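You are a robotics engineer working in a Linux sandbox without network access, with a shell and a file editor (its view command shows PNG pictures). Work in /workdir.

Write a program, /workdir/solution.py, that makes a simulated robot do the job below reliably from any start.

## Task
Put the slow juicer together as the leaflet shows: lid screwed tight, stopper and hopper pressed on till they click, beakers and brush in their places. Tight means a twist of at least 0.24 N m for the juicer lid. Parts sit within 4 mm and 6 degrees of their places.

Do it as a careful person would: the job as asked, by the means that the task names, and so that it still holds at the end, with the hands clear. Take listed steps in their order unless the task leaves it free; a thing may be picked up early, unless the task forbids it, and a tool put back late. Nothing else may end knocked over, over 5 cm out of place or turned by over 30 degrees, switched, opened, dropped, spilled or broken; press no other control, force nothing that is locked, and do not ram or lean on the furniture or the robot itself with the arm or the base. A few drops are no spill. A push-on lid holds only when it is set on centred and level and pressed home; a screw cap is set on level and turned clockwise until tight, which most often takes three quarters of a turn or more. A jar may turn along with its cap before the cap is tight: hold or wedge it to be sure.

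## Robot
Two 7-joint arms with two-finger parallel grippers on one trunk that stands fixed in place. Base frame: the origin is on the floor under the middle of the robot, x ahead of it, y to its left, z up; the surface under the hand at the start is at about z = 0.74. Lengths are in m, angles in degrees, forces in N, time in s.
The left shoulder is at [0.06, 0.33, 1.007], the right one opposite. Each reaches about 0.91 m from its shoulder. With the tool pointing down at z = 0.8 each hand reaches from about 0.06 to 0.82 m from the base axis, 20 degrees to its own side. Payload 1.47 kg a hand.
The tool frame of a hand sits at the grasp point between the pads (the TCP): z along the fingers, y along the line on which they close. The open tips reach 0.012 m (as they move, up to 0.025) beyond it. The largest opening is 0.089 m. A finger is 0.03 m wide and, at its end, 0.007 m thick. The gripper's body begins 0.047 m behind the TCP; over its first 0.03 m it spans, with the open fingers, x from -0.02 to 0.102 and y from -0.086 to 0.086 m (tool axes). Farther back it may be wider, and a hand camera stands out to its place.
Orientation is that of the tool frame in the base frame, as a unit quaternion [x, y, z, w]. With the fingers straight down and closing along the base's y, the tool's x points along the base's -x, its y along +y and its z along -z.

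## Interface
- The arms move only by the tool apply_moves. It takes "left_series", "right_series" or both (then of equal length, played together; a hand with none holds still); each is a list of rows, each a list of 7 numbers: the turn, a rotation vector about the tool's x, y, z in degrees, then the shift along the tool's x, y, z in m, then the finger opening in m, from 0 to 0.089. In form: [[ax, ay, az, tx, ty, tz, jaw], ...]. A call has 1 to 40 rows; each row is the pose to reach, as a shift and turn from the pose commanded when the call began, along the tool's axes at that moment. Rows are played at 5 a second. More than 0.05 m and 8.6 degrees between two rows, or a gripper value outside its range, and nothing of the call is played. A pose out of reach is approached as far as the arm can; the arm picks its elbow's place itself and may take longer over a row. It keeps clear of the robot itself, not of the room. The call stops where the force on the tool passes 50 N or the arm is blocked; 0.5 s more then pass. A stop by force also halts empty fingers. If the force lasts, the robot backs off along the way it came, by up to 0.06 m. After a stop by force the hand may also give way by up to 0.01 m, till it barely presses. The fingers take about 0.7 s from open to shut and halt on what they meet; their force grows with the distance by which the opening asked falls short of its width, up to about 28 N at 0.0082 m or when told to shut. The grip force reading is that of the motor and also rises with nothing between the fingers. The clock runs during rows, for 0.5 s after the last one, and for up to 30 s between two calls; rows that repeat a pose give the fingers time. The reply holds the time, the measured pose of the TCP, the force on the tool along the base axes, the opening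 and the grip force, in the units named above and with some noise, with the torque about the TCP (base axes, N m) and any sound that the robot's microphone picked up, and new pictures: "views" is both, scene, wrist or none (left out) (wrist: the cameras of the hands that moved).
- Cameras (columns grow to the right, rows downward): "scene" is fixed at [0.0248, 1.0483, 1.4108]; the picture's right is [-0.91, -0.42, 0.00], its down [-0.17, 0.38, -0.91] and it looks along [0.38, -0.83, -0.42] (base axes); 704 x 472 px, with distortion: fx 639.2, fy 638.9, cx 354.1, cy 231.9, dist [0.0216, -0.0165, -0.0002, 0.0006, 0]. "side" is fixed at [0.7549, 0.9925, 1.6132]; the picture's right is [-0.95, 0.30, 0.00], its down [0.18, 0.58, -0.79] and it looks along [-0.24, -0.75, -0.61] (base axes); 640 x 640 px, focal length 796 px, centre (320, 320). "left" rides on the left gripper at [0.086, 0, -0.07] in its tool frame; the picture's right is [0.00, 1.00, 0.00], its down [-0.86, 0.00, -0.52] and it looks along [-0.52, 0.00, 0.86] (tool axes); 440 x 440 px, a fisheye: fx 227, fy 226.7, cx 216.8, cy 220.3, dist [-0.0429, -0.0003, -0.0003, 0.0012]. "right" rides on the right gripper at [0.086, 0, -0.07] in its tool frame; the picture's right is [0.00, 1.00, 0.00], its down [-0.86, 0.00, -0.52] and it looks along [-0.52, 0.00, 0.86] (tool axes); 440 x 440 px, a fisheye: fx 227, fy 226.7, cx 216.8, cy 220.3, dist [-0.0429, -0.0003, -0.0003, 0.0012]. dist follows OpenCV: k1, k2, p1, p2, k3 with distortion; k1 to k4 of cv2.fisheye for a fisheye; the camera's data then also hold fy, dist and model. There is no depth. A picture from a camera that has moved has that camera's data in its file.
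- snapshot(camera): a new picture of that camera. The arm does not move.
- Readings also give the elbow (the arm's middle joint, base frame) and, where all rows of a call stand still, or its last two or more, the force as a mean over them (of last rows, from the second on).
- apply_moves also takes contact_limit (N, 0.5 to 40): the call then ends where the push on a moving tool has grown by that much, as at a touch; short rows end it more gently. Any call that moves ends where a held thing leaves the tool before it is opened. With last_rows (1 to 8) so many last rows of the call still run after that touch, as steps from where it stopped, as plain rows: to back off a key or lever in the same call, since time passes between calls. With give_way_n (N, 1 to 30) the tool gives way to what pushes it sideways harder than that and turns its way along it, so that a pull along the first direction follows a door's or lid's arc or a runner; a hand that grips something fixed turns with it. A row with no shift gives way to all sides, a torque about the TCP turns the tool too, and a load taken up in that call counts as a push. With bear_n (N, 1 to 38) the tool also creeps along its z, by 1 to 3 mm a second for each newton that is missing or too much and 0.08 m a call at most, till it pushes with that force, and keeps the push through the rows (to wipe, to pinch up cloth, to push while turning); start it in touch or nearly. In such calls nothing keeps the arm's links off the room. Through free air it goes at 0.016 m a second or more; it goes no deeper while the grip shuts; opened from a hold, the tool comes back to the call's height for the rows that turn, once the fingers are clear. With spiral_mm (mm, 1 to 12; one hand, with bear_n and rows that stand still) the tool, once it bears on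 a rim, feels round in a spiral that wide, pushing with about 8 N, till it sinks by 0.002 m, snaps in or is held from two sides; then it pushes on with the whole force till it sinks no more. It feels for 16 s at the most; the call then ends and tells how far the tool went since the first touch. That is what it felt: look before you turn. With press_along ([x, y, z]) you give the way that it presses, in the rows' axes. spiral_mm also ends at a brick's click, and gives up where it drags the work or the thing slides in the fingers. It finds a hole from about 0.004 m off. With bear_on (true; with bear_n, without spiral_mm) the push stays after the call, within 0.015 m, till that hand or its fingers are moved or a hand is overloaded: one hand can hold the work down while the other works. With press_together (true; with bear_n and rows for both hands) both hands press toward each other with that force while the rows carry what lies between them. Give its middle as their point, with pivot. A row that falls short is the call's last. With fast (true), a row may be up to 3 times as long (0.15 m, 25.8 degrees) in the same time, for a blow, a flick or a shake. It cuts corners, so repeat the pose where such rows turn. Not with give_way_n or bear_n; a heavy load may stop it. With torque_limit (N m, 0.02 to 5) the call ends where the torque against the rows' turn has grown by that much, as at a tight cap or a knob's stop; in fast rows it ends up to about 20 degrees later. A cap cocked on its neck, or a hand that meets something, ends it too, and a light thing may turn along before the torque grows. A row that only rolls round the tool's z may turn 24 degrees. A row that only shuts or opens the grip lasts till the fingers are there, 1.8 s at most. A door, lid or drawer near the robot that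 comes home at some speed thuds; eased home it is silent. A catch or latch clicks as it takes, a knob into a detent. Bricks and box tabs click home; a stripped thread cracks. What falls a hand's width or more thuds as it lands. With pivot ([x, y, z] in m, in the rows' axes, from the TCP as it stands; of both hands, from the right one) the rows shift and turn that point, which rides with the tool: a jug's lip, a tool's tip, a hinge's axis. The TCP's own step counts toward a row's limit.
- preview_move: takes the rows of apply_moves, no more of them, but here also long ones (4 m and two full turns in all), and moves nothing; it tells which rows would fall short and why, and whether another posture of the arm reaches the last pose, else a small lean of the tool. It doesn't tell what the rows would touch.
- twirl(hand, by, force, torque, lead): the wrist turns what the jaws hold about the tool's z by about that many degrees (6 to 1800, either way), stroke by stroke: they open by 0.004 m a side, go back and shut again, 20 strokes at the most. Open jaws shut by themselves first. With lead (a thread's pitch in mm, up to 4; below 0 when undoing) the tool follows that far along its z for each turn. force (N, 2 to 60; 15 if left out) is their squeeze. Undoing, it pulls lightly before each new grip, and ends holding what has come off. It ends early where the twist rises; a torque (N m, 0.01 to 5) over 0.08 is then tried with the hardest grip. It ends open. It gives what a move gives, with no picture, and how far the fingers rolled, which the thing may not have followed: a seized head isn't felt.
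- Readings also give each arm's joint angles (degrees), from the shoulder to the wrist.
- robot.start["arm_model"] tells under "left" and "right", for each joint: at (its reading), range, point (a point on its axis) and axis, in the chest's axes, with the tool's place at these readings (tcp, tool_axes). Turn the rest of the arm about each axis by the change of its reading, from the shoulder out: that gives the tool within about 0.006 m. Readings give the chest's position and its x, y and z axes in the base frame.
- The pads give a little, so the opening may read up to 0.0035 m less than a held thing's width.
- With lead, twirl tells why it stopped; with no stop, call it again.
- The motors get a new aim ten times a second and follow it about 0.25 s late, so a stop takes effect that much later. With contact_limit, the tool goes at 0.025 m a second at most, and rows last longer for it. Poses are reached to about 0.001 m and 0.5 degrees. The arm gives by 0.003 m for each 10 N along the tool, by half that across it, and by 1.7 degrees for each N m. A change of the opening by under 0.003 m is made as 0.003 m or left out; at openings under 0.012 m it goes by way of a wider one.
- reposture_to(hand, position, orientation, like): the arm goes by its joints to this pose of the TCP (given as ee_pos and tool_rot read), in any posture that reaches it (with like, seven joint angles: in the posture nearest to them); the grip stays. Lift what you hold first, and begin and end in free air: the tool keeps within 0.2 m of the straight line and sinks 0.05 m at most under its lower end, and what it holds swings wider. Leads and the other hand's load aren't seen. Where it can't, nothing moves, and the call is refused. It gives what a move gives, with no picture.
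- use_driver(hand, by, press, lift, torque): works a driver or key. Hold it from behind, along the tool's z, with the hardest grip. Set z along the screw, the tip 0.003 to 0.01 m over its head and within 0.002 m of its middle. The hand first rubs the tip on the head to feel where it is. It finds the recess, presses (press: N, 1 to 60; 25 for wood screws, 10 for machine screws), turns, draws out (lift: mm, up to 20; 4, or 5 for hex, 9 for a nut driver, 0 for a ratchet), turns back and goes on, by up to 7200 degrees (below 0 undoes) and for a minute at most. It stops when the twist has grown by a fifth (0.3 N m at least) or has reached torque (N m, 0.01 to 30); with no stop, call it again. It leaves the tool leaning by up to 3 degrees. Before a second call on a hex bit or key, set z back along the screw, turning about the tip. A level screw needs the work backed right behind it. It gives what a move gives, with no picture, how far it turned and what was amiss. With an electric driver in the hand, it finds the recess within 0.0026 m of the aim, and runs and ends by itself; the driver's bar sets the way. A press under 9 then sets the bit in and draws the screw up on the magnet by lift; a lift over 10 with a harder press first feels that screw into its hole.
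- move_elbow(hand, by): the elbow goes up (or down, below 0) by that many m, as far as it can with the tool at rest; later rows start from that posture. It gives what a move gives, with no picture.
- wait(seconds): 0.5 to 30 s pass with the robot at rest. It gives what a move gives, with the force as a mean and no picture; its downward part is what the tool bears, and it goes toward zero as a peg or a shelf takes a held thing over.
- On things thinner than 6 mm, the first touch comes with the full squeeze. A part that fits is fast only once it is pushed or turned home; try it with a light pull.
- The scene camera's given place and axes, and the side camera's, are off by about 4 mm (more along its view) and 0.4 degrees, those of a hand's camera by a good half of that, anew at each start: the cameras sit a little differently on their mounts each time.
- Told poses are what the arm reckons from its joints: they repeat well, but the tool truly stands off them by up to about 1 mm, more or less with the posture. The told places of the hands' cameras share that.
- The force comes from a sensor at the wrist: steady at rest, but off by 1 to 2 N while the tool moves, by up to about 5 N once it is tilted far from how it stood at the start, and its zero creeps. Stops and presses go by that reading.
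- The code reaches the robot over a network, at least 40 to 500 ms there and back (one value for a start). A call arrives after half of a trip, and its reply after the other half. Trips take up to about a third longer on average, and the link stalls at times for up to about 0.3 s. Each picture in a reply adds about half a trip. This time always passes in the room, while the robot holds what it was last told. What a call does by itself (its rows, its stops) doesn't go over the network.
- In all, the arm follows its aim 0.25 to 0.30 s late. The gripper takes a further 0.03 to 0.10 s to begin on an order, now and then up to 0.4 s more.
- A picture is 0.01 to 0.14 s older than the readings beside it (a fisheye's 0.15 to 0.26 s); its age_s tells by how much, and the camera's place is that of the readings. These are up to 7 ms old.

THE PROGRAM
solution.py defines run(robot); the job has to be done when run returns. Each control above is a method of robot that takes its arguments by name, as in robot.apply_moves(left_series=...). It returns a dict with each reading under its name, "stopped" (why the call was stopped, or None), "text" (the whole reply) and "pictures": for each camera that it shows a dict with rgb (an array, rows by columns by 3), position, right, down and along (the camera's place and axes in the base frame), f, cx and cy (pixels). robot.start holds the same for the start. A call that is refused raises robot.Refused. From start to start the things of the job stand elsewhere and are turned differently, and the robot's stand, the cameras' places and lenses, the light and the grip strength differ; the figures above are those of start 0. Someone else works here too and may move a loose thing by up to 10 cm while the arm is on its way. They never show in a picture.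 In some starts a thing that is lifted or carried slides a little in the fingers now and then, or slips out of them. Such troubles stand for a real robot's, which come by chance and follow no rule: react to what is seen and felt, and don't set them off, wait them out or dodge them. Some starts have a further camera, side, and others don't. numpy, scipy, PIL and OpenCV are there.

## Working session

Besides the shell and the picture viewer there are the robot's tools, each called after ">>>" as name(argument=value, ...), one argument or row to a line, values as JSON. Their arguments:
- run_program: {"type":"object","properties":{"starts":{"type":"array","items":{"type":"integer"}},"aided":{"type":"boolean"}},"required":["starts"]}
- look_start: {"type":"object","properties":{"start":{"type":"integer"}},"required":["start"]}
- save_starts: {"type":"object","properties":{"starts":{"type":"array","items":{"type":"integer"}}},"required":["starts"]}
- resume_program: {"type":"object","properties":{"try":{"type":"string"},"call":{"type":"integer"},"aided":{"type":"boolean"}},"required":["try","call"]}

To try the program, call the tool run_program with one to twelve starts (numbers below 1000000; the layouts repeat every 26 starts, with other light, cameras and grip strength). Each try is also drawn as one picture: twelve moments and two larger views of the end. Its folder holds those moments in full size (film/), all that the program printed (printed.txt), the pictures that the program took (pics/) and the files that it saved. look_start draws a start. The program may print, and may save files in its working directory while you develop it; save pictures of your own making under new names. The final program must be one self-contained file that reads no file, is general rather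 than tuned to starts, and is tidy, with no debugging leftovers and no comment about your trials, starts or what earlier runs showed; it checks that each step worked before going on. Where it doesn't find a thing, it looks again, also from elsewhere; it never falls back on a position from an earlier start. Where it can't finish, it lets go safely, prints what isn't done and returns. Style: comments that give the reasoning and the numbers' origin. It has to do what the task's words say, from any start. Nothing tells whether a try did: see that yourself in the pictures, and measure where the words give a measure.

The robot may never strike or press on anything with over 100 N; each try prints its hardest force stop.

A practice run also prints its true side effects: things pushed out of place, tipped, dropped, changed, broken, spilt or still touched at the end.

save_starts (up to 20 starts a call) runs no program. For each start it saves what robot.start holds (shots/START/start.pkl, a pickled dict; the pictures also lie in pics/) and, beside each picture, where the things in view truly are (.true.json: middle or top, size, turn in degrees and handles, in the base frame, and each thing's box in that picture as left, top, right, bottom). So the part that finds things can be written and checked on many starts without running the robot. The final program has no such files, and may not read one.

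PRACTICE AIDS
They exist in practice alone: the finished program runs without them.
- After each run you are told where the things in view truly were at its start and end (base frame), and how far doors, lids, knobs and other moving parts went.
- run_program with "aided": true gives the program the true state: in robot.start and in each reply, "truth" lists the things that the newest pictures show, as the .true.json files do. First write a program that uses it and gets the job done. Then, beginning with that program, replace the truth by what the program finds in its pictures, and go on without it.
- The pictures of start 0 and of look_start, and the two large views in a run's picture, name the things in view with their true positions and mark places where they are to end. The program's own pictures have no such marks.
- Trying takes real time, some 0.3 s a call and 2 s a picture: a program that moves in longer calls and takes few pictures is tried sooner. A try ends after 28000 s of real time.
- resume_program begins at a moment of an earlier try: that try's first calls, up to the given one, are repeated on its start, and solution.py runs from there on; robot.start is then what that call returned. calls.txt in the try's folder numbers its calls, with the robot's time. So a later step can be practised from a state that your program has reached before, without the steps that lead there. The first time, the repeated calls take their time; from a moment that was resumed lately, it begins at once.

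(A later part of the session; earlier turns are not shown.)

```bash
cd /workdir && cat src/40_sight* src/45_search*
```

```text
# ---------------------------------------------------------------------------
# Sight: the edges that a solid should show are laid over a hand camera's
# picture, and its pose is changed until they match the picture's own edges.
# ---------------------------------------------------------------------------

TABLE_SPOTS = np.array([(x, y, TABLE) for x in np.arange(0.22, 0.8, 0.02)
                        for y in np.arange(-0.45, 0.45, 0.02)])


def sample(image, pixels, method=cv2.INTER_LINEAR):
    """The image at an n x m array of pixels; 0 outside of it."""
    return cv2.remap(image, pixels.astype(np.float32), None, method)


def likeness(tint, colour):
    """How much each tint is like a colour. Shade and gloss halve or double brightness and hue."""
    hue = colour[1:]
    strength = np.clip(tint[..., 1:] @ hue / (hue @ hue + 1e-6), 0.5, 2)
    off_hue = norm(tint[..., 1:] - strength[..., None] * hue) / (0.05 + 0.1 * norm(hue))
    return np.float32(np.exp(-(off_hue ** 2 + ((tint[..., 0] - colour[0]) / 0.45) ** 2) / 2))


class View:
    """One picture of a hand's fisheye camera, less what the balls over that hand cover."""

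    def __init__(self, picture, mount, tool, balls):
        self.picture, self.tool = picture, tool
        axes = np.column_stack([picture[key] for key in ("right", "down", "along")])
        self.told = pose(picture["position"], Rotation.from_matrix(axes).as_matrix())
        self.remount(mount)
        self.image = cv2.GaussianBlur(np.float32(picture["rgb"]), (0, 0), 0.7)
        self.usable = self.beside_hand(balls)
        # Edge direction as a doubled angle, so that light-dark and dark-light count alike.
        # Its length levels off at 1 from about 3 grey values a pixel, which is above the grain.
        gx, gy = (cv2.Scharr(self.image, -1, k, 1 - k) / 32 for k in (1, 0))
        xx, yy, xy = (np.mean(product, 2) for product in (gx * gx, gy * gy, gx * gy))
        self.flow = np.dstack([xx - yy, 2 * xy]) * (self.usable / (xx + yy + 5))[..., None]
        self.rough_flow = cv2.GaussianBlur(self.flow, (0, 0), 2.0)
        # Colours are taken against the grey table's, which cancels the light and the cast.
        table = self.project(TABLE_SPOTS[self.shows(TABLE_SPOTS)])
        grey = np.median(sample(self.image, table[None]) if len(table) else self.image, (0, 1))
        r, g, b = np.moveaxis(np.log((self.image + 8) / (grey + 8)), 2, 0)
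        self.tint = np.dstack([(r + g + b) / 3, r - g, b - g])

    def remount(self, mount):
        """Allow for the camera sitting off its told place by this shift and turn."""
        self.T = self.told @ small(mount)
        self.eye = self.T[:3, 3]

    def project(self, P):
        lens, Q = self.picture, (P - self.eye) @ self.T[:3, :3]
        out = np.hypot(Q[..., 0], Q[..., 1]) + 1e-9
        angle = np.arctan2(out, Q[..., 2])
        scale = angle * np.polyval([*lens["dist"][::-1], 1], angle ** 2) / out
        return Q[..., :2] * scale[..., None] * (lens["f"], lens["fy"]) + (lens["cx"], lens["cy"])

    def beside_hand(self, balls):
        """1 where the picture shows the room: in the lens's circle, and off the own hand."""
        lens, mask = self.picture, np.zeros(self.image.shape[:2], np.uint8)
        cv2.circle(mask, (int(lens["cx"]), int(lens["cy"])), int(1.04 * lens["f"]), 1, -1)
        mask[:2] = mask[-2:] = mask[:, :2] = mask[:, -2:] = 0
        middles = carry(self.tool, balls[:, :3])
        for middle, (u, v), (_, _, z, radius) in zip(middles, self.project(middles), balls):
            if z > CAMERA_AT[2]:
                size = lens["f"] * (radius + 2 * MM) / norm(middle - self.eye)
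                cv2.circle(mask, (round(u), round(v)), round(size), 0, -1)
        return np.float32(cv2.morphologyEx(mask, cv2.MORPH_OPEN, np.ones((11, 11), np.uint8)))

    def shows(self, P, others=()):
        """Whether points are in the picture, and not behind any (solid, pose) of the others."""
        u, v = np.clip(self.project(P) + 0.5, 0, len(self.usable) - 1).astype(int).T
        shown = self.usable[v, u] > 0
        for solid, T in others:
            back = inverse(T)
            shown[shown] = ~solid.hides(carry(back, P[shown]), carry(back, self.eye)[0])
        return shown

    def edges(self, solid, T, others=()):
        """The solid's edges that this picture should show, some four pixels apart."""
        eye = carry(inverse(T), self.eye)[0]
        P, D = solid.edges(eye, np.clip(norm(eye - solid.middle) / 60, 2 * MM, 5 * MM))
        shown = self.shows(carry(T, P), others)
        return P[shown], D[shown]

    def lay(self, P, D, T):
        """Pixels and directions in the picture of edges at a pose, or at a stack of poses."""
        pixels = self.project(carry(T, P))
        return pixels, unit(self.project(carry(T, P + D * MM)) - pixels)

    def agreement(self, pixels, way, rough):
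        flow, u, v = sample(self.rough_flow if rough else self.flow, pixels), way[..., 0], way[..., 1]
        return np.sum(flow[..., 0] * (v * v - u * u) - flow[..., 1] * (2 * u * v), -1)

    def support(self, P, D, poses, rough=False):
        """For each pose, how many of the edge points lie on an edge that runs their way."""
        return self.agreement(*self.lay(P, D, poses), rough)

    def shifted(self, P, shifts):
        """Pixels of points after each of many short shifts, taken as linear for speed."""
        rates = (self.project(P + MM * np.eye(3)[:, None]) - self.project(P)) / MM
        return np.float32(self.project(P)) + np.tensordot(np.float32(shifts), np.float32(rates), 1)

    def without(self, things, others):
        """A copy with the edges of known things wiped out, so that nothing else can claim them."""
        view, keep = copy(self), np.ones_like(self.usable)
        for solid, T in things:
            pixels, way = self.lay(*self.edges(solid, T, others), T)
            cv2.polylines(keep, np.int32(np.stack([pixels - 2 * way, pixels + 2 * way], 1) + 0.5), False, 0, 4)
        view.flow = self.flow * keep[..., None]
        view.rough_flow = cv2.GaussianBlur(view.flow, (0, 0), 2.0)
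        return view

    def shade(self, part, T, others):
        """The likeness to a part's colour at each spot of it that should show."""
        P = carry(T, part.spots)
        return likeness(sample(self.tint, self.project(P)[None])[0], part.colour)[self.shows(P, others)]

    def match(self, P, D, T, window):
        """The picture's edge within a window (pixels) of each point: place, normal, weight."""
        pixels, way = self.lay(P, D, T)
        normal, offsets = way[:, ::-1] * [1, -1], np.arange(-window - 1, window + 1.1, 0.5)
        line = pixels[:, None] + offsets[:, None] * normal[:, None]
        colours = sum(sample(self.image, line + k * way[:, None], cv2.INTER_CUBIC)
                      for k in (-1.2, 0, 1.2)) / 3
        slope = norm(colours[:, 2:] - colours[:, :-2]) / np.sqrt(3)
        offsets, inner = offsets[2:-2], slope[:, 1:-1]
        peak = (inner >= slope[:, 2:]) & (inner > slope[:, :-2])
        best = np.argmax(peak * np.sqrt(inner) * np.exp(-(offsets / window) ** 2), 1)
        each = np.arange(len(P))
        before, at, after = (slope[each, best + k] for k in range(3))
        found = peak[each, best]
        offset = offsets[best] + found * (before - after) / np.minimum(before - 2 * at + after, -1e-6) / 4
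        return pixels + offset[:, None] * normal, normal, found * np.clip((at - 1) / 5, 0, 1)


def least_squares(misses, weights, x, spread):
    """The x that makes misses(x) (pixels) small, with outliers played down.

    Each x is expected within its spread of 0. Neighbouring edge points err alike, so a
    point counts as if it were good to one pixel only.
    """
    free = np.flatnonzero(spread)
    x = np.array(x, float)
    for _ in range(3):
        miss = misses(x)
        J = np.column_stack([(misses(x + 1e-5 * (np.arange(len(x)) == k)) - miss) / 1e-5
                             for k in free])
        w = weights / (1 + (miss / 0.7) ** 2)
        x[free] -= np.linalg.solve(J.T @ (J * w[:, None]) + np.diag(spread[free] ** -2.0),
                                   J.T @ (w * miss) + x[free] / spread[free] ** 2)
    return x


def twist(x=0.0, y=0.0, z=0.0, about_x=0.0, about_y=0.0, about_z=0.0):
    """Shifts (mm) and turns (degrees) as small() takes them; of lists, every combination."""
    grid = np.stack(np.meshgrid(x, y, z, about_x, about_y, about_z), -1).reshape(-1, 6)
    return np.squeeze(grid * np.repeat([MM, np.pi / 180], 3))


def steps(reach, step):
    return np.arange(-reach, reach + step / 2, step)


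def scatter(seen, frame, local, spread):
    """The offset that the pictures bear out best, from ever closer scatters round the best so far."""
    random, count = np.random.default_rng(0), sum(len(P) for _, P, _ in seen)
    skip, best = count // 200 + 1, np.zeros((1, 6))
    for width in (1.3, 0.6, 0.3, 0.15):
        draws = 40 * np.count_nonzero(spread) ** 2
        tries = np.vstack([np.zeros(6), best,
                           random.choice(best, draws) + width * spread * random.normal(size=(draws, 6))])
        poses = frame @ small(tries) @ local
        merit = sum(view.support(P[::skip], D[::skip], poses, width > 0.5) for view, P, D in seen)
        # The fewer points there are, the less they can speak for an unlikely offset.
        doubt = norm(tries / (spread + 1e-9)) ** 2 / min(count, 300)
        best = tries[np.argsort(doubt - merit * skip / count)[:12]]
    return best[0]


def fit(views, solid, T, others, frame, spread):
    """Match a solid that is thought to be at T; it may be off by the spread along frame's axes.

    Gives its pose, the share of its edge points that the pictures bear out, and their number.
    """
    seen = [(view, *view.edges(solid, T, others)) for view in views]
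    seen = [entry for entry in seen if len(entry[1]) > 5]
    count = sum(len(P) for _, P, _ in seen)
    if not count:
        return T, 0.0, 0
    local = inverse(frame) @ T
    x = scatter(seen, frame, local, spread)
    for window in (3, 2, 1.5):
        found = [view.match(P, D, frame @ small(x) @ local, window) for view, P, D in seen]

        def misses(x):
            moved = frame @ small(x) @ local
            return np.concatenate([np.sum((view.project(carry(moved, P)) - pixels) * normal, 1)
                                   for (view, P, _), (pixels, normal, _) in zip(seen, found)])

        x = least_squares(misses, np.concatenate([f[2] for f in found]), x, spread)
    T = frame @ small(x) @ local
    return T, sum(view.support(P, D, T[None])[0] for view, P, D in seen) / count, count


def rough_mount(view):
    """How a camera sits off its told place, to a millimetre, from where it sees its open fingers."""
    whole = View(view.picture, np.zeros(6), view.tool, np.zeros((0, 4)))
    seen = fit([whole], OPEN_PADS, view.tool, [], whole.T, twist(3, 3, 7))[0]
    return np.r_[(view.tool - seen)[:3, 3] @ whole.T[:3, :3], 0, 0, 0]


def calibrate(views, mount, things):
    """A camera's mount more closely, from its views of (solid, pose) things.

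    Only the true mount lets each thing stand at one spot in the views from all sides.
    """
    spread = np.concatenate([twist(3, 3, 3, 0.3, 0.3, 0.3)] + [twist(5, 5, about_z=3)] * len(things))
    x = np.r_[mount, np.zeros(6 * len(things))]
    seen = [(view, k, *view.edges(*thing, things[:k] + things[k + 1:]))
            for view in views for k, thing in enumerate(things)]
    seen = [entry for entry in seen if len(entry[2]) > 10]

    def arrange(x):
        for view in views:
            view.remount(x[:6])
        return np.array([T for _, T in things]) @ small(x[6:].reshape(-1, 6))

    for window in (3, 2, 1.5, 1.5):
        poses = arrange(x)
        found = [view.match(P, D, poses[k], window) for view, k, P, D in seen]

        def misses(x):
            moved = arrange(x)
            return np.concatenate([np.sum((view.project(carry(moved[k], P)) - pixels) * normal, 1)
                                   for (view, k, P, _), (pixels, normal, _) in zip(seen, found)])

        x = least_squares(misses, np.concatenate([f[2] for f in found]), x, spread)
    arrange(x)
    return x[:6]


# ---------------------------------------------------------------------------
# Finding a part anywhere: colour and unexplained edges narrow down where to
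# try its own edges, and the spots where those match best are fitted closely.
# ---------------------------------------------------------------------------

CELL = 0.06                               # a part's edges look much the same within such a cube
SLIDES = twist(steps(30, 4), steps(30, 4))[:, :3]
SHIFTS = twist(steps(27, 6), steps(27, 6), steps(27, 6))[:, :3]
# Directions of a part's axis, spread over the sphere some 20 degrees apart by the golden angle.
ATTITUDES = np.array([turn("z", 137.5 * k) @ turn("y", np.degrees(np.arccos(1 - k / 49.5)))
                      for k in range(100)])


def is_lying(T):
    return 20 < tilt_of(T) < 160


def middle_of(part, T):
    """The point half way up a part's axis."""
    return carry(T, part.solid.middle * UP)[0]


def nearest_views(views, point, count, others=()):
    showing = [view for view in views if view.shows(point[None])[0]]
    return sorted(showing, key=lambda view: norm(view.eye - point)
                  - view.shows(point[None], others)[0])[:count]


def edge_score(views, solid, T, poses):
    """The share of the edges, as they show at T, that the views bear out at each of the poses."""
    seen = [(view, *view.edges(solid, T)) for view in views]
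    count = sum(len(P) for _, P, _ in seen)
    skip = count // 400 + 1
    support = (view.support(P[::skip], D[::skip], poses) for view, P, D in seen if len(P))
    return sum(support, np.zeros(len(poses))) * skip / (count + 10)


def tuft_stripes(views, T):
    """How plainly the cross stripes of the tufts show where a brush at T has its bristles."""
    spots = T @ small(twist(y=(7, 9, 11), z=range(82, 110)))
    return sum(view.support(np.zeros((1, 3)), np.eye(3)[1], spots).clip(0).mean() for view in views)


def spin_to_match(views, part, T):
    """T turned about the part's own axis to where its spouts, ribs or bristles show."""
    near = nearest_views(views, middle_of(part, T), 4)
    if part is BRUSH and is_lying(T) and abs(T[2, 1]) < 1e-6:          # on either side of its head
        return max(T @ SPINS[::12], key=lambda side: tuft_stripes(near, side))
    if not part.period:
        return T
    spins, tries = T @ SPINS[:part.period // 15], small(twist(about_z=steps(6, 3)))
    scores = np.array([edge_score(near, part.solid, spin, spin @ tries) for spin in spins])
    k, j = np.unravel_index(scores.argmax(), scores.shape)
    return spins[k] @ tries[j]


class Sighting:
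    """A part matched near the pose T, from which it may be off by the spread along frame's axes."""

    def __init__(self, views, part, T, others, frame, spread):
        self.T, self.score, self.count = fit(views, part.solid, T, others, frame, spread)
        self.shown = self.count >= 15
        if part is STOPPER:                           # it has too few edges to be told by them alone
            shades = np.concatenate([view.shade(part, self.T, others) for view in views] + [[0]])
            self.score *= min(1, shades.mean() / 0.15)

    @property
    def sure(self):
        """A part that is there bears out over half of its edges; clutter reaches a third."""
        return self.shown and self.score > 0.38


def sight_resting(views, part, T, others, reach, spin=4):
    """Match a part that may have slid (mm) and turned a little on what it rests on."""
    return Sighting(views, part, T, others, pose(middle_of(part, T)),
                    twist(reach, reach, about_z=spin if part.period or is_lying(T) else 0))


def sight_either(views, part, T, others, frame, close, wide):
    """Match within the close spread, unless the wide one clearly does better."""
    near, far = (Sighting(views, part, T, others, frame, spread) for spread in (close, wide))
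    far = Sighting(views, part, far.T, others, frame, wide / 3)     # its edges as they now show
    far.score -= 0.03 + 0.4 / np.sqrt(far.count + 1)                # what freedom gains by chance
    return far if far.score > near.score else near


class Search:
    """A search for one part in views; `fresh` are the same without the edges of the others."""

    def __init__(self, part, views, fresh, others):
        self.part, self.views, self.fresh, self.others = part, views, fresh, others
        self.hues = {view: np.dstack([likeness(view.tint, part.colour) * view.usable, view.usable])
                     for view in fresh}
        self.outline = cache(self.outline)

    def outline(self, distance, tilt):
        """Some 60 points of the body's edges as they show from so many cm and degrees off its axis."""
        body = self.part.body
        P, D = body.edges(body.middle * UP + turn("y", tilt)[:3, 2] * distance / 100, 3 * MM)
        return P[::len(P) // 70 + 1], D[::len(P) // 70 + 1]

    def shade(self, views, T, shifts):
        """How much of the part's colour shows where it would be after each of the shifts."""
        hue, seen = sum(sample(self.hues[view], view.shifted(carry(T, self.part.spots), shifts)).sum(1)
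                        for view in views).T
        return hue / (seen + 5)

    def guess(self, views, T, shifts, rough):
        """The merit of the best of the shifts from T, and the pose there."""
        support, count = 0, 10
        for view in views:
            x, y, z = carry(inverse(T), view.eye)[0] - self.part.body.middle * UP
            P, D = self.outline(5 * round(norm([x, y, z]) * 20), 4 * round(np.degrees(np.arctan2(np.hypot(x, y), z)) / 4))
            if not len(P):                            # the camera would be inside it
                continue
            facing = T @ turn("z", np.degrees(np.arctan2(y, x)))
            pixels = view.shifted(carry(facing, P), shifts)
            support = support + view.agreement(pixels, np.float32(view.lay(P, D, facing)[1]), rough)
            count = count + sample(view.usable, pixels).sum(1)
        best = np.argsort(-support / count)[:20]
        merit = (support / count)[best] + 0.2 * self.shade(views, T, shifts[best])
        return merit.max(), pose(shifts[best[merit.argmax()]]) @ T

    def promise(self, cells):
        """How many unexplained edges in the part's colour the second worst view has at each cell."""
        amounts = []
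        for view in self.fresh:
            edges = cv2.blur(norm(view.rough_flow) * cv2.dilate(self.hues[view][..., 0], None), (9, 9))
            pixels = view.project(cells[:, None] + SHIFTS[::7])
            amounts.append(np.where(view.shows(cells, self.others), sample(edges, pixels).max(1), np.nan))
        amounts = np.sort(amounts, 0)
        return np.nan_to_num(np.fmax(amounts[0], amounts[min(1, len(amounts) - 1)]))

    def fits_in(self, T):
        """Whether a part at T is neither in the table nor in the others."""
        P = carry(T, self.part.body.points)
        depths = [P[:, 2] - TABLE] + [solid.distance(carry(inverse(at), P)) for solid, at in self.others]
        return np.mean(np.min(depths, 0) < -1 * MM) < 0.15

    def examine(self, T, close):
        """(merit, sighting) of a close match near T. The part may lean on something."""
        part, near = self.part, nearest_views(self.views, middle_of(self.part, T), 5)
        for _ in range(2 if part.period else 1):
            T = spin_to_match(near, part, T)
            T = Sighting(near, part, T, self.others, pose(middle_of(part, T)), close).T
        wide = close if part is BASE else twist(4, 4, 7, 7, 7, 4)
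        seen = sight_either(near, part, T, self.others, pose(middle_of(part, T)), close / 2, wide)
        fresh = nearest_views(self.fresh, middle_of(part, seen.T), 5)
        if not (fresh and seen.sure and self.fits_in(seen.T)):
            return 0, seen
        # Most of its edges have to be its own, and some of its colour has to show.
        own = fit(fresh, part.solid, seen.T, self.others, seen.T, twist(0.1))[1]
        shade = self.shade(fresh, seen.T, np.zeros((1, 3)))[0]
        return (own > 0.3 and shade > 0.15) * (seen.score + own + 0.5 * shade), seen

    def likeliest(self, poses, close):
        """The best of the sightings near these poses, or None if none is beyond doubt."""
        merit, seen = max((self.examine(T, close) for T in poses), key=lambda found: found[0],
                          default=(0, None))
        return seen if merit > 1.0 else None

    def best(self, cells, poses, shifts, close):
        """The likeliest sighting at one of the poses, shifted to one of the cells."""
        promise, guesses = self.promise(cells), []
        for k in np.argsort(-promise)[:40]:
            if promise[k] > 0.3 * promise.max():
                near = nearest_views(self.fresh, cells[k], 4, self.others)
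                guesses += [self.guess(near, pose(cells[k]) @ T, shifts, shifts is SHIFTS) for T in poses]
        guesses.sort(key=lambda guess: -guess[0])
        guesses = [guess for guess in guesses[:40] if self.fits_in(guess[1])][:8]
        return self.likeliest([T for merit, T in guesses if merit > 0.75 * guesses[0][0]], close)

    def on_table(self, cells, rests):
        """cells: their middles, half a cell over the table."""
        poses = [shift(z=-cells[0, 2]) @ spin @ rest for rest in rests
                 for spin in (SPINS if is_lying(rest) else SPINS[:1])]
        return self.best(cells, poses, SLIDES, twist(4, 4, about_z=5))

    def anyhow(self, cells):
        """The part may have come to rest on, in or against something, at any angle."""
        poses = ATTITUDES @ shift(z=-self.part.solid.middle[2])
        return self.best(cells, poses, SHIFTS, twist(4, 4, 4, 7, 7, 7))
```

```bash
cd /workdir && cat src/50_world* src/60_arm*
```

```text
# ---------------------------------------------------------------------------
# What is known of the room
# ---------------------------------------------------------------------------

AMPLE = 0.03                              # more clearance than this is worth nothing more
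LEAFLET = Solid(Block((0, 306), (-205, 205), (-8, 0)))            # x runs up the sheet
LEAFLET_LEAN = turn("y", -60)
DOOR_POST = Solid(Block((80, 200), (-50, 15), (0, 900)))          # stands proud of the wall


class World:
    def __init__(self):
        self.at = {}                      # the pose of each part that is neither held nor lost
        self.lost = {}                    # where a lost part was last known to be
        self.missing = set()              # lost parts that have been looked for in vain
        self.fitted = set()               # the base, and the parts that are in their places on it
        self.fastened = set()             # those that have clicked home or been screwed tight
        self.wall = None                  # y of the wall on the right
        self.leaflet = None

    def things(self, without=None):
        return [(part.solid, T) for part, T in self.at.items() if part is not without]

    def seat(self, part):
        return self.at[part.host] @ part.place

    def guests(self, part):
        return [guest for guest in self.fitted if guest.host is part]

    def move(self, part, T):
        """A part is seen at T; what sits on it has come along."""
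        before = self.lost.pop(part) if part in self.lost else self.at[part]
        for guest in self.guests(part):
            self.move(guest, T @ inverse(before) @ self.at[guest])
        self.at[part] = T
        self.missing.discard(part)

    def lose(self, part, T):
        self.at.pop(part, None)
        self.fitted.discard(part)
        self.lost[part] = T

    def buried(self, part):
        """Whether another part lies in the way of lifting this one."""
        rises = np.linspace(0.01, 0.04 + part.free, 8)[:, None, None] * UP
        swept = carry(self.at[part], part.body.points) + rises
        return any((solid.distance(carry(inverse(T), swept)) < -3 * MM).any()
                   for other, T in self.at.items()
                   if other is not part and (solid := other.solid).lowest(T) > swept[0, :, 2].min())

    def hiders(self, point, eyes):
        """How many parts hide a point from each eye."""
        count = np.zeros(len(eyes))
        for solid, T in self.things():
            local = carry(inverse(T), np.vstack([point, eyes]))
            count += solid.hides(np.tile(local[0], (len(eyes), 1)), local[1:])
        return count

    def gaps(self, middles, radii, without=None):
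        """Clearance of each ball. What is known less well counts as that much thicker."""
        radii = np.broadcast_to(radii, middles.shape[:-1])
        gaps = np.minimum(middles[..., 2] - TABLE, middles[..., 1] - self.wall - 6 * MM) - radii
        things = [(part.solid, T, 0 if part in self.fitted else 3 * MM)
                  for part, T in self.at.items() if part is not without]
        things += [(part.solid, T, 0.06) for part, T in self.lost.items() if part not in self.missing]
        things.append((DOOR_POST, standing(0, self.wall), 6 * MM))
        if self.leaflet is not None:
            things.append((LEAFLET, self.leaflet, 6 * MM))
        for solid, T, doubt in things:
            away = middles - carry(T, solid.middle)[0]
            near = np.einsum("...i,...i", away, away) < (solid.size + radii + doubt + AMPLE) ** 2
            if near.any():
                distance = solid.distance(carry(inverse(T), middles[near]))
                gaps[near] = np.minimum(gaps[near], distance - radii[near] - doubt)
        return np.minimum(gaps, AMPLE)

    def hand_gap(self, tools, balls, without=None):
        return self.gaps(carry(tools, balls[:, :3]), balls[:, 3], without).min(-1)

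    def places_aside(self, part):
        """Poses on a clear patch of the table before each arm in which a part can be left."""
        taken = np.vstack([carry(T, solid.points) for solid, T in self.things(part)])[:, :2]
        room = KDTree(taken).query(TABLE_SPOTS[:, :2])[0].clip(None, part.solid.size + 0.07)
        spots = [TABLE_SPOTS[np.argmax(room - 2 * norm(TABLE_SPOTS[:, :2] - (0.43, y)) ** 2)]
                 for y in (0.18, -0.18)]
        return [shift(*spot[:2]) @ spin @ rest for rest in part.rests[:2] for spot in spots
                for spin in (SPINS[::4] if is_lying(rest) else SPINS[:1])]


# ---------------------------------------------------------------------------
# One arm: its calls to the robot, and the planning of its ways
# ---------------------------------------------------------------------------

# Loose parts may be moved unseen, so hands travel above the tallest of them, which is 96 mm.
CRUISE = TABLE + 0.115


class Setback(Exception):
    """A step did not go as planned; look again and have another try."""


def underside(tools, balls):
    return (carry(tools, balls[:, :3])[..., 2] - balls[:, 3]).min(-1)


def aloft(tools, balls):
    """The tool poses, raised as far as it takes for all the balls to be at cruising height."""
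    raised = tools.copy()
    raised[..., 2, 3] += np.maximum(0, CRUISE - underside(tools, balls))
    return raised


def ball_gap(middles, radii, others, other_radii):
    """The least gap between two sets of balls, for each of n postures."""
    squares = (np.sum(middles ** 2, -1)[..., None] + np.sum(others ** 2, -1)[..., None, :]
               - 2 * middles @ np.swapaxes(others, -1, -2))
    return (np.sqrt(np.abs(squares)) - radii[:, None] - other_radii).min((-1, -2))


class Arm:
    def __init__(self, robot, side, world):
        self.robot, self.side, self.world = robot, side, world
        self.chain = Chain(robot.start, side)
        self.inward = -np.sign(self.chain.shoulder[1])
        self.column = self.chain.shoulder - np.outer([0.0, 0.07, 0.14, 0.21], UP)
        self.other = None
        self.mount = np.zeros(6)
        self.jaw = OPEN
        self.held = self.grip = None      # the part in the fingers, and how it was taken
        self.hold = None                  # its pose in the tool frame
        self.clicked = False
        self.read(robot.start)
        self.aim = self.T                 # the pose from which the next rows count
        # At rest the hand hangs close before its own shoulder, clear of the other arm's work.
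        rest = pose(self.chain.shoulder + [0.24, 0, 0.04]) @ turn("z", 180) @ POINT_DOWN
        self.resting = self.chain.postures(rest[None], np.radians([10 * self.inward]))[0][0]

    # -- calls

    def read(self, reply):
        def own(key):
            return np.array(reply[f"{self.side}_{key}"])

        self.T = pose(own("ee_pos"), Rotation.from_quat(own("tool_rot")).as_matrix())
        self.q, self.width = np.radians(own("joint angles")), float(own("width"))
        self.force, self.torque = own("wrist_force"), own("torque")
        self.stopped, self.text = reply["stopped"], reply["text"]

    def call(self, control, aim, **arguments):
        """One call to the robot. aim is the pose that it commands if nothing stops it, if known."""
        self.read(getattr(self.robot, control)(**arguments))
        # Rows count from the commanded pose, which the reading lags by up to 1 mm.
        arrived = aim is not None and not self.stopped and apart(self.T, aim)[0] < 4 * MM
        self.aim = aim if arrived else self.T
        self.clicked |= bool(re.search("heard:.*(snap|click)", self.text))
        if self.held and (self.width < self.grip.width / 3 or "left the tool" in self.text):
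            lost, self.held = self.held, None
            self.world.lose(lost, standing(*middle_of(lost, self.T @ self.hold)[:2]))
            raise Setback(f"the {lost.name} slipped out of the fingers")

    def play(self, poses, **options):
        rows = inverse(self.aim) @ np.array(poses)
        spins = Rotation.from_matrix(rows[:, :3, :3]).as_rotvec(degrees=True)
        series = np.c_[spins, rows[:, :3, 3], np.full(len(rows), self.jaw)].tolist()
        self.call("apply_moves", None if "bear_n" in options else poses[-1],
                  **{f"{self.side}_series": series}, **options)

    def line(self, A, B, step):
        distance, angle = apart(A, B)
        count = int(max(distance / step, angle / 6)) + 1
        return [between(A, B, (k + 1) / count) for k in range(count)]

    def move(self, *goals, step=0.02, **options):
        """Straight from goal to goal, a step a row. Tells whether nothing stopped it."""
        poses = [T for A, B in zip((self.aim, *goals), goals) for T in self.line(A, B, step)]
        for first in range(0, len(poses), 40):
            self.play(poses[first:first + 40], **options)
            if self.stopped:
                return False
        return True

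    def bear_down(self, newtons, **options):
        """Press straight down for a second, however the tool leans."""
        self.play([self.aim] * 5, bear_n=newtons, press_along=(-self.aim[2, :3]).tolist(), **options)

    def set_jaw(self, jaw):
        if jaw != self.jaw:
            self.jaw = jaw
            self.play([self.aim])

    def wait(self):
        self.call("wait", self.aim, seconds=0.5)

    def look(self):
        self.wait()                       # a picture is up to 0.26 s older than its readings
        picture = self.robot.snapshot(camera=self.side)["pictures"][self.side]
        return View(picture, self.mount, self.T, hand_balls(self.width))

    # -- clearance

    def balls(self):
        """Balls over the hand and what it holds, in the tool frame."""
        balls = hand_balls(self.width)
        if self.held:
            load = carry(self.hold, self.held.solid.points)
            balls = np.vstack([balls, np.c_[load, np.full(len(load), 2 * MM)]])
        return balls

    def body(self, q):
        """Middles and radii of a few balls over the whole arm, for the other one to avoid."""
        tools, points, axes = self.chain.forward(q[None])
        links, radii = self.chain.link_balls(points, axes)
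        return (np.vstack([links[0], self.column, carry(tools[0], HAND_HULL[:, :3])]),
                np.r_[radii, [COLUMN] * len(self.column), HAND_HULL[:, 3]])

    def gaps(self, q, other, balls=None):
        """Clearances (n x k) of postures from the robot itself and, for links and balls, from the room."""
        tools, points, axes = self.chain.forward(q)
        links, radii = self.chain.link_balls(points, axes)
        sizes = HAND_HULL if balls is None else balls
        hand = carry(tools, sizes[:, :3])
        gaps = [self.world.gaps(links, radii).min(1),
                ball_gap(links, radii, *other) - 0.02,
                ball_gap(hand, sizes[:, 3], *other) - 0.02,
                ball_gap(hand, sizes[:, 3], links[:, :4], radii[:4]) - 0.01,
                ball_gap(hand, sizes[:, 3], self.column, COLUMN) - 0.01]
        if balls is not None:
            gaps += [self.world.hand_gap(tools, balls), underside(tools, balls) - (CRUISE - 0.035)]
        return np.column_stack(gaps)

    # -- planning

    def follow(self, q, paths, other=None):
        """The cost of following each path of tool poses (n x m) from each posture.

        It grows with tightness and stretch, and is infinite where the arm cannot follow.
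        The other arm is at rest, unless its posture is given.
        """
        other = self.other.body(self.other.resting if other is None else other)
        able, gap, bend = True, AMPLE, np.inf
        for goals in np.swapaxes(paths, 0, 1):
            q, reached = self.chain.solve(q, goals, rounds=7)
            able = able & reached & self.chain.easy(q)
            gap, bend = np.minimum(gap, self.gaps(q, other).min(1)), np.minimum(bend, q[:, 3])
        stretch = np.maximum(0, (60 - np.degrees(bend)) / 12) ** 2
        return np.where(able & (gap > 4 * MM), 3 * (1 - gap / AMPLE) + stretch, np.inf)

    def reach(self, paths, cost, other=None):
        """For each path, the best posture to begin it in, and its cost added to the one given."""
        swivels = self.inward * np.array([10.0, 30.0, 55.0, -15.0])
        costs = np.full((len(paths), len(swivels)), np.inf)
        firsts = np.zeros((*costs.shape, 7))
        path, choice = np.nonzero(np.isfinite(cost)[:, None] & (costs > 0))
        if len(path):
            firsts[path, choice], able = self.chain.postures(paths[path, 0], np.radians(swivels[choice]))
            path, choice = path[able], choice[able]
        if len(path):
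            costs[path, choice] = (cost[path] + 0.15 * choice
                                   + self.follow(firsts[path, choice], paths[path], other))
        return firsts[np.arange(len(paths)), costs.argmin(1)], costs.min(1)

    def detours(self, q, other, balls):
        """Free postures above q, and drawn in from it toward the shoulder or the table's middle."""
        tool = self.chain.forward(q[None])[0][0]
        pulls = [far * unit((self.chain.shoulder + toward - tool[:3, 3]) * [1, 1, 0])
                 for toward, fars in ((0, (0.0, 0.04, 0.14)), ([0.33, 0.2 * self.inward, 0], (0.08, 0.2)))
                 for far in fars]
        goals = np.array([pose(rise * UP + pull) @ tool
                          for rise in (0.0, 0.05, 0.12, 0.2, 0.3) for pull in pulls])[1:]
        found, reached = self.chain.solve(np.tile(q, (len(goals), 1)), goals, rounds=14)
        return found[reached & self.chain.easy(found) & (self.gaps(found, other, balls) > 0).all(1)]

    def legs(self, a, b):
        """The postures that part the way from a to b into calls of reposture_to.

        Each stays well within what that control allows, so it has no cause to go another way.
        """
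        path = self.chain.forward(np.linspace(a, b, 15))[0][:, :3, 3]
        if (norm(path - np.linspace(path[0], path[-1], 15)).max() < 0.13
                and path[:, 2].min() > path[[0, -1], 2].min() - 0.03):
            return [b]
        return self.legs(a, (a + b) / 2) + self.legs((a + b) / 2, b)

    def route(self, goal):
        """The quickest clear way to a posture: the postures to pass, joint by joint."""
        other, balls = self.other.body(self.other.q), self.balls()
        nodes = np.vstack([self.q, goal, *(self.detours(q, other, balls) for q in (self.q, goal))])
        ends, at_ends = self.chain.forward(nodes[:2])[0][:, :3, 3], self.gaps(nodes[:2], other, balls)

        @cache
        def clear(a, b):
            q = np.linspace(nodes[a], nodes[b], int(np.abs(nodes[b] - nodes[a]) @ LEVERS / 0.02) + 3)
            path = self.chain.forward(q)[0][:, :3, 3]
            # Close to a tight end the way may be as tight; farther off it keeps 2 cm.
            need = np.min(at_ends.clip(None, 0.012) - 3 * MM + 0.1 * norm(path[:, None] - ends)[..., None], 1)
            return all((self.gaps(q[k::3], other, balls) >= need[k::3].clip(None, 0.02)).all()
                       for k in range(3))

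        moves = np.abs(nodes[:, None] - nodes)
        seconds = 1.2 + moves.max(2) / 0.9 + 0.2 * norm(moves)    # 1.2 s a call, 0.9 rad a second
        while (before := dijkstra(seconds, indices=1, return_predecessors=True)[1])[0] >= 0:
            way = [0]
            while way[-1] != 1:
                way.append(before[way[-1]])
            blocked = next(((a, b) for a, b in zip(way, way[1:]) if not clear(a, b)), None)
            if not blocked:
                return [q for a, b in zip(way, way[1:]) for q in self.legs(nodes[a], nodes[b])]
            seconds[blocked] = seconds[blocked[::-1]] = np.inf
        raise Setback(f"no clear way for the {self.side} arm")

    def rise(self):
        """Straight up to cruising height, or as near to it as the arm reaches."""
        way = np.linspace(self.aim, aloft(self.aim, self.balls()), 8)
        q, reached = self.chain.solve(np.tile(self.q, (len(way), 1)), way, rounds=12)
        high = way[max(np.flatnonzero(reached & self.chain.easy(q)), default=0)]
        if high[2, 3] > self.aim[2, 3] + 8 * MM:
            self.move(high)

    def swing(self, q, halvings=3):
        """One leg of a route. The robot keeps wider margins, and refuses fewer short legs."""
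        tool = self.chain.forward(q[None])[0][0]
        try:
            self.call("reposture_to", tool, hand=self.side, position=tool[:3, 3].tolist(),
                      orientation=Rotation.from_matrix(tool[:3, :3]).as_quat().tolist(),
                      like=np.degrees(q).tolist())
        except self.robot.Refused:
            if halvings:
                self.swing((self.q + q) / 2, halvings - 1)
                self.swing(q, halvings - 1)
            else:
                self.move(tool, contact_limit=5)
        if self.stopped or apart(self.T, tool)[0] > 0.01:
            raise Setback(f"the {self.side} arm was held up on its way")

    def travel(self, goal):
        if np.abs(goal - self.q).max() > np.radians(2):
            self.rise()
            for q in self.route(goal):
                self.swing(q)

    def rest(self):
        self.travel(self.resting)
```

```bash
cd /workdir && cat src/65_plans* src/68_scout*
```

```text
# ---------------------------------------------------------------------------
# Choosing an arm, a grip and a posture
# ---------------------------------------------------------------------------

BACK = 0.045                              # this far back along its fingers a hand is off any part
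LOW = 0.035                               # how high a part is carried over the bare table
SET_DOWN = 5 * MM                         # a part put aside may drop so far, to spare the fingertips

Option = namedtuple("Option", "cost arm index q grip", defaults=[None])


def visits(tools, jaw, rise=0.0):
    """For each tool pose a hand's way: down from aloft, in along its fingers, and straight up."""
    back = tools @ shift(z=-BACK)
    return np.stack([aloft(back, hand_balls(jaw)), back, tools, shift(z=rise) @ tools], 1)


def rise_from(part, T):
    """How far a part has to go straight up from T; on the juicer, first out of what it is in."""
    return LOW + part.free * (part.solid.lowest(T) > TABLE + 8 * MM)


def spin_costs(part):
    """What it costs to put a part on its seat turned by each of AROUND from the leaflet's way.

    The bowl's lug fits one way only. The others would fit any way; the brush can be turned later.
    """
    off = np.abs(wrap(AROUND, part.period or 1))
    return {BOWL: np.where(off, np.inf, 0), WIPER: np.where(off, 4, 0), BRUSH: off / 60}.get(part, 0 * off)


def aside_costs(part, place):
    """The same for a place on the table, where no spout or bristle may point down."""
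    return np.where(part.solid.lowest(place @ SPINS) > TABLE - 1.5 * MM, 0, np.inf)


class Planner:
    def __init__(self, world, arms):
        self.world, self.arms = world, arms
        self.random = np.random.default_rng(0)
        self.whim = 0.0                   # chance added to all costs, so that tries differ

    def hand_cost(self, part, paths, jaw, last_jaw):
        """How tight these ways past a part are for the hand; infinite where it has no room."""
        palm = self.world.hand_gap(paths[:, 2], PALM_BALLS).clip(None, 0.02)
        fingers = np.where(palm > 3 * MM, AMPLE, 0)
        for k in range(paths.shape[1] - 1, 0, -1):
            live = fingers > 0
            poses = np.linspace(paths[live, k - 1], paths[live, k], 4, axis=1)
            balls = hand_balls(last_jaw if k == paths.shape[1] - 1 else jaw)
            fingers[live] = np.minimum(fingers[live], self.world.hand_gap(poses, balls, part).min(1))
        return np.where(fingers > 0.3 * MM,
                        2 * (1 - fingers.clip(None, 0.01) / 0.01) + 2 * (1 - palm / 0.02), np.inf)

    def grip_visits(self, part, grip, T, tools):
        paths = visits(tools, grip.open, rise_from(part, T))
        return paths, self.hand_cost(part, paths, grip.open, grip.width)

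    def touch_visits(self, part, touches):
        paths = visits(self.world.at[part] @ touches.tools, touches.jaw)
        return paths, self.hand_cost(part, paths, touches.jaw, touches.jaw) + touches.rank

    def reach(self, arm, paths, cost, other=None):
        q, cost = arm.reach(paths, cost, other)
        return q, cost + self.whim * self.random.random(len(cost))

    def options(self, paths, cost, arms, other=None):
        """The paths that one of these arms can follow, best first."""
        found = []
        for arm in arms:
            q, costs = self.reach(arm, paths, cost, other)
            costs += 0.1 * norm(q - arm.q)
            found += [Option(costs[k], arm, k, q[k]) for k in np.flatnonzero(np.isfinite(costs))]
        return sorted(found, key=lambda option: option.cost)

    def access(self, part, T):
        """For each arm and grip, the postures and costs of its tool poses on a part at T."""
        found = {}
        for order, grip in enumerate(part.grips):
            paths, cost = self.grip_visits(part, grip, T, T @ grip.tools)
            for arm in self.arms:
                found[arm, grip] = self.reach(arm, paths, cost + grip.rank / 2 + 1.5 * order)
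        return found

    def link(self, here, there, spin_cost):
        """The best Option with which a part can be taken in one place and let go in another."""
        found, sides = [], len(AROUND)
        for (arm, grip), (q0, cost0) in here.items():
            # A grip arrives in the same style, from any side at the cost of that spin.
            (q1, cost1), each = there[arm, grip], np.arange(len(q0))[:, None]
            onward = each // sides * sides + (each + np.arange(sides)) % sides
            swing = norm(q1[onward] - q0[:, None])          # over half a turn, rows go the wrong way
            cost = cost0 + 0.1 * norm(q0 - arm.q) + np.min(
                cost1[onward] + spin_cost + 0.3 * swing + 4 * (swing > 2.8), 1)
            found.append(Option(cost.min(), arm, cost.argmin(), q0[cost.argmin()], grip))
        return min(found, key=lambda option: option.cost)

    def first_move(self, part):
        """How to take a part, and where to set it down for a new grip if no one grip will do."""
        world = self.world
        places = [world.at[part], *world.places_aside(part)]

        @cache
        def access(k, rise):
            return self.access(part, shift(z=rise) @ (world.seat(part) if k is None else places[k]))

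        @cache
        def move(a, b):
            if b is None:
                return self.link(access(a, 0), access(b, part.proud + part.drop), spin_costs(part))
            return self.link(access(a, 0), access(b, SET_DOWN), aside_costs(part, places[b]))

        ways = [(0.0, [0])]
        for _ in range(3):
            cost, way = min([(cost + move(way[-1], None).cost, way) for cost, way in ways] + [(np.inf, [])])
            if cost < np.inf:
                return (move(0, way[1]), places[way[1]]) if way[1:] else (move(0, None), None)
            ways = [(cost + move(way[-1], k).cost, way + [k]) for cost, way in ways
                    for k in range(1, len(places)) if move(way[-1], k).cost < np.inf]
        return None, None

    def low_ways(self, start, goal, balls):
        """Ways between two tool poses, each as low as is clear, and their costs.

        A part that slips takes least harm from a short fall on the bare table, far from its edge.
        """
        share = np.linspace(0, 1, 22)
        straight = np.array([between(start, goal, s) for s in share])
        across = np.outer(np.sin(np.pi * share), [*np.cross(UP, (goal - start)[:3, 3]), 0, 0, 0])
        ways = np.array([small(bulge * across) @ straight for bulge in (0, 0.2, -0.2, 0.45, -0.45)])
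        if abs(yaw := yaw_of(goal @ inverse(start))) > 120:       # the wrist may need the long way round
            others = small(twist(about_z=-np.sign(yaw) * 360 * share)) @ ways
            others[..., 3] = ways[..., 3]
            ways = np.vstack([ways, others])
        gone = np.cumsum(norm(np.diff(ways[..., :2, 3], axis=1, prepend=ways[:, :1, :2, 3])), 1)
        ramps = 2 * np.abs(gone[:, None] - gone[..., None])
        at_start, at_goal = self.world.hand_gap(np.array([start, goal]), balls) - 3 * MM
        need = np.minimum(at_start + 0.2 * gone, at_goal + 0.2 * (gone[:, -1:] - gone)).clip(None, 0.025)
        depth = ways[..., 2, 3] - underside(ways, balls)
        least = np.full(depth.shape, TABLE + LOW)
        least[:, [0, -1]] = underside(np.array([start, goal]), balls)
        height, tight = np.zeros(depth.shape), np.zeros(depth.shape, bool)
        for _ in range(30):
            before, height = height, np.max(least[:, None] - ramps, 2)
            ways[..., 2, 3], risen = height + depth, height > before
            if not risen.any():
                break
            tight[risen] = self.world.hand_gap(ways[risen], balls) < need[risen]
            least[tight] = height[tight] + 0.012
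        risk = 0.05 + height - TABLE + 3 * np.maximum(0, 0.3 - ways[..., 0, 3])
        return ways, np.where(tight.any(1), np.inf, 30 * risk.mean(1) * gone[:, -1])

    def carriage(self, arm, paths, cost, choices):
        """The path to go on with after a carry, and the low way to its beginning, if there is one."""
        found, balls = [], arm.balls()
        turns = np.array([apart(arm.aim, path[0])[1] for path in paths])
        for k in sorted(choices, key=lambda k: cost[k] + turns[k] / 90):
            ways, risk = self.low_ways(arm.aim, paths[k, 0], balls)
            onward = np.hstack([ways, np.tile(paths[k], (len(ways), 1, 1, 1))])
            strain = arm.follow(np.tile(arm.q, (len(ways), 1)), onward)
            j = np.argmin(risk + strain)
            if risk[j] + strain[j] < np.inf:
                found.append((cost[k] + turns[k] / 90 + risk[j] + strain[j], k, [*ways[j], paths[k, 0]]))
                if strain[j] < 1 or len(found) == 4:
                    break
        return min(found)[1:] if found else (None, None)

    def begin(self, options, jaw):
        """Travel to the beginning of the best option, with the other arm out of the way."""
        if not options:
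            raise Setback("no hand can get at it")
        _, arm, index, q, _ = options[0]
        arm.other.rest()
        if jaw != arm.jaw:
            arm.rise()
            arm.set_jaw(jaw)
        arm.travel(q)
        return arm, index


# ---------------------------------------------------------------------------
# Keeping what is known of the room true to the pictures
# ---------------------------------------------------------------------------

CELLS = np.array(list(product(np.arange(0.21, 1.0, CELL), np.arange(-0.63, 0.64, CELL),
                              [TABLE + CELL / 2])))
# Large and plain parts come first, as those found tell what they hide of the others.
FINDING_ORDER = (BASE, BOWL, WIPER, PULP, STRAINER, LID, HOPPER, AUGER, JUICE, PUSHER, SIEVE,
                 BRUSH, STOPPER)


def in_place(part, T, seat, slack):
    """Down and upright within the task's 4 mm and 6 degrees, times the slack.

    No seat has over 2.5 mm of play sideways, so there it is enough to be on the right one.
    """
    off, (x, y, z) = inverse(seat) @ T, middle_of(part, T) - middle_of(part, seat)
    return (np.hypot(x, y) < 8 * MM and abs(z) < 4 * MM * slack and tilt_of(off) < 6 * slack
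            and (part is not BOWL or abs(yaw_of(off)) < 6 * slack))


class Scout:
    def __init__(self, world, arms, planner):
        self.world, self.arms, self.planner = world, arms, planner

    def scene(self, without):
        """The (solid, pose) of all that can hide something."""
        return self.world.things(without) + [(arm.held.solid, arm.T @ arm.hold)
                                             for arm in self.arms if arm.held not in (None, without)]

    # -- taking pictures

    def look_from(self, tools, cost, arms):
        clear = self.world.hand_gap(tools, hand_balls(OPEN)) > 0.02
        options = self.planner.options(tools[:, None], np.where(clear, cost, np.inf),
                                       [arm for arm in arms if not arm.held])
        return [self.planner.begin(options, OPEN)[0].look()] if options else []

    def tour(self, arm):
        """Four views of the arm's half of the table, its camera to a different side in each."""
        side, views, heights = -arm.inward, [], np.array([0.29, 0.37])
        for x, y, yaw in ((0.42, 0.16, 90), (0.44, 0.2, 180), (0.62, 0.2, 270), (0.64, 0.2, 45)):
            tools = [shift(x, side * y, TABLE + up) @ turn("z", side * yaw) @ POINT_DOWN for up in heights]
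            views += self.look_from(np.array(tools), 30 * heights, [arm])
        return views

    def look_at(self, point, views):
        """The views, and one more of a point from a side that they have not seen it from."""
        tools = np.array([shift(*point[:2], max(point[2], TABLE + 0.05) + up) @ spin
                          @ shift(x=-out) @ POINT_DOWN
                          for spin in SPINS[::2] for up in (0.1, 0.2, 0.3) for out in (0.04, 0.15)])
        eyes = carry(tools, CAMERA_AT)[:, 0]
        cost = 8 * norm(eyes - point)
        for view in views:
            cost += 3 * np.maximum(0, unit(eyes - point) @ unit(view.eye - point)) ** 8
        cost += 3 * self.world.hiders(point, eyes)
        return views + self.look_from(tools, cost, self.arms)

    # -- the first look round

    def find_room(self, views):
        """The wall, from the line where the table meets it, and the leaflet, from its outline."""
        line = np.linspace((0.25, 0, TABLE), (0.8, 0, TABLE), 60)
        ys = np.arange(-0.8, -0.4, 0.002)
        support = sum(view.support(line, np.tile([1.0, 0, 0], (len(line), 1)), small(twist(y=ys / MM)))
                      for view in views)
        self.world.wall = ys[np.flatnonzero(support > 0.6 * support.max())[-1]]
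        poses = small(twist(steps(100, 5), steps(250, 5))) @ standing(0.8, 0) @ LEAFLET_LEAN
        T = poses[np.argmax(edge_score(views, LEAFLET, poses[len(poses) // 2], poses))]
        self.world.leaflet = fit(views, LEAFLET, T, [], pose(T[:3, 3]), twist(5, 5, about_z=2))[0]

    def cells(self):
        """Those before the wall and not behind the leaflet."""
        _, y, z = carry(inverse(self.world.leaflet), CELLS).T
        return CELLS[(CELLS[:, 1] > self.world.wall - CELL / 2) & ((z > -CELL / 2) | (abs(y) > 0.17))]

    def find_parts(self, tours):
        world, views = self.world, sum(tours.values(), [])
        for arm, tour in tours.items():
            arm.mount = np.median([rough_mount(view) for view in tour], 0)
            for view in tour:
                view.remount(arm.mount)
        self.find_room(views)
        fresh = views
        for part in FINDING_ORDER:
            if seen := Search(part, views, fresh, world.things()).on_table(self.cells(), part.rests[:1]):
                fresh = [view.without([(part.solid, seen.T)], world.things()) for view in fresh]
                world.at[part] = seen.T
            else:
                world.lost[part] = standing(0.5, 0)
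        for arm, tour in tours.items():
            arm.mount = calibrate(tour, arm.mount, world.things())
        for part, T in world.at.items():
            world.at[part] = sight_resting(views, part, T, self.scene(part), 2).T
        world.fitted = {BASE} & set(world.at)

    def survey(self):
        self.world.wall = self.arms[1].chain.shoulder[1] - 0.16      # until it is seen, keep close in
        self.find_parts({arm: self.tour(arm) for arm in self.arms})

    # -- parts that are where they were

    def measure(self, views, part, reach):
        """Measure a part anew, to within some mm. One that is not there counts as lost."""
        T, keyed = self.world.at[part], part is BOWL and part in self.world.fitted
        seen = sight_resting(views, part, T, self.scene(part), reach, 0.5 if keyed else 4)
        if seen.sure:
            self.world.move(part, seen.T)
        else:
            self.world.lose(part, T)
        return seen.sure

    def confirm(self, view, part, reach):
        if not self.measure([view], part, reach):
            raise Setback(f"the {part.name} is not where it was")

    def showing(self, views, part, share):
        """The views that show so much of a part from close by."""
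        P = carry(self.world.at[part], part.solid.points)
        return [view for view in views
                if norm(P - view.eye).min() < 0.35 and view.shows(P, self.scene(part)).mean() > share]

    def review(self, views, but=None):
        """Measure all that stands on the table and shows well. Tells whether it was all there."""
        loose = [part for part in self.world.at if part is BASE or part not in self.world.fitted]
        return all([self.measure(good, part, 2) for part in loose
                    if part is not but and (good := self.showing(views, part, 0.75))])

    def see_held(self, arm, view):
        """Measure how the part sits in the fingers.

        It can slide, swing and spin between the pads; only one held by its wall can tip sideways.
        """
        part, loose = arm.held, arm.grip.by_wall
        pivot = arm.T @ arm.grip.pivot @ turn("y", np.degrees(np.arctan2(arm.hold[0, 2], arm.hold[2, 2])))
        spin = 2 if loose or part.period else 0

        def swung(angle):
            T = pivot @ turn("y", angle) @ inverse(pivot) @ arm.T @ arm.hold
            return sight_either([view], part, T, self.scene(part), pivot,
                                twist(0.8, 0.8, 0.5, 1.5 * loose, 1, spin),
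                                twist(2.5, 1, 6, 5 * loose, 7, 2 * spin))

        seen = swung(0)
        if seen.shown and not seen.sure:
            seen = max(map(swung, (-54, -36, -18, 18, 36, 54)), key=lambda seen: seen.sure * seen.score)
            seen.score -= 0.12                        # the best of six has to be plainer
        if seen.sure:
            arm.hold = inverse(arm.T) @ seen.T

    # -- parts in their places

    def sight_seated(self, views, part, T):
        spins = 1 if part.period else 0
        return sight_either(views, part, T, self.scene(part), pose(middle_of(part, T)),
                            twist(1.2, 1.2, 0.7, 1, 1, 3 * spins), twist(4, 4, 9, 7, 7, 8 * spins))

    def is_seated(self, part, T):
        """The margin is cut by what the cameras may miss, but a click is proof in itself."""
        world = self.world
        slack = 2 if part in world.fastened - {LID} else 0.9
        return part.host in world.fitted and in_place(part, T, self.resting_place(part), slack)

    def resting_place(self, part):
        return shift(z=0 if part in self.world.fastened else part.proud) @ self.world.seat(part)

    def settle(self, part, T):
        """Note where a part has been seen, and whether that is its place."""
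        world = self.world
        if part is BASE:
            world.fitted.add(part)
        elif self.is_seated(part, T):
            T = shift(*middle_of(part, T)[:2], self.resting_place(part)[2, 3]) @ turn("z", yaw_of(T))
            world.fitted.add(part)
        else:
            world.fitted.discard(part)
            for guest in world.guests(part):
                world.lose(guest, world.at[guest])
        world.move(part, T)

    def check_place(self, views, part, T):
        """See whether a part that should be at T is in its place; in doubt, from more sides."""
        seen = self.sight_seated(views, part, T)
        for _ in range(2):
            if not (seen.sure and self.is_seated(part, seen.T)):
                views = self.look_at(carry(T, part.solid.height * UP)[0], views)
                seen = self.sight_seated(views, part, T)
        if seen.sure:
            self.settle(part, seen.T)
        else:
            self.world.lose(part, T)
        if part not in self.world.fitted:
            raise Setback(f"the {part.name} is not in its place")

    def inspect(self, views):
        """Check all fitted parts that two of the views show."""
        for part in STEPS:
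            if part in self.world.fitted and len(good := self.showing(views, part, 0.42)) > 1:
                self.check_place(good, part, self.world.at[part])

    # -- lost parts

    def seek(self, views, part, point, radius):
        """A sighting of a part near a point: in its place, on the table, or anyhow on the rest."""
        world, others = self.world, self.scene(part)
        search = Search(part, views, [view.without(others, others) for view in views], others)
        cells = self.cells()[norm((self.cells() - point)[:, :2]) < radius]
        seen = None
        if part.host in world.fitted:
            seen = search.likeliest([world.seat(part)], twist(2, 2, 2, 2, 2, 5))
        seen = seen or search.on_table(cells, part.rests)
        if not seen and part is not BASE:
            cells = np.vstack([cells + level * CELL * UP for level in range(6)])
            seen = search.anyhow(cells[world.gaps(cells, part.solid.size + CELL / 2) < 0])
        return seen

    def hunt(self, part):
        """Look for a lost part in ever wider circles. In falling it may have moved others."""
        point, views = middle_of(part, self.world.lost[part]), []
        for radius, looks in ((0.2, 3), (0.35, 2), (2.0, 0)):
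            for _ in range(looks):
                views = self.look_at(point, views)
            if not looks:
                views = [view for arm in self.arms for view in self.tour(arm)]
            self.review(views)
            if views and (seen := self.seek(views, part, point, radius)):
                self.settle(part, seen.T)
                return self.inspect(views)
        self.world.missing.add(part)
        raise Setback(f"the {part.name} is nowhere to be seen")
```

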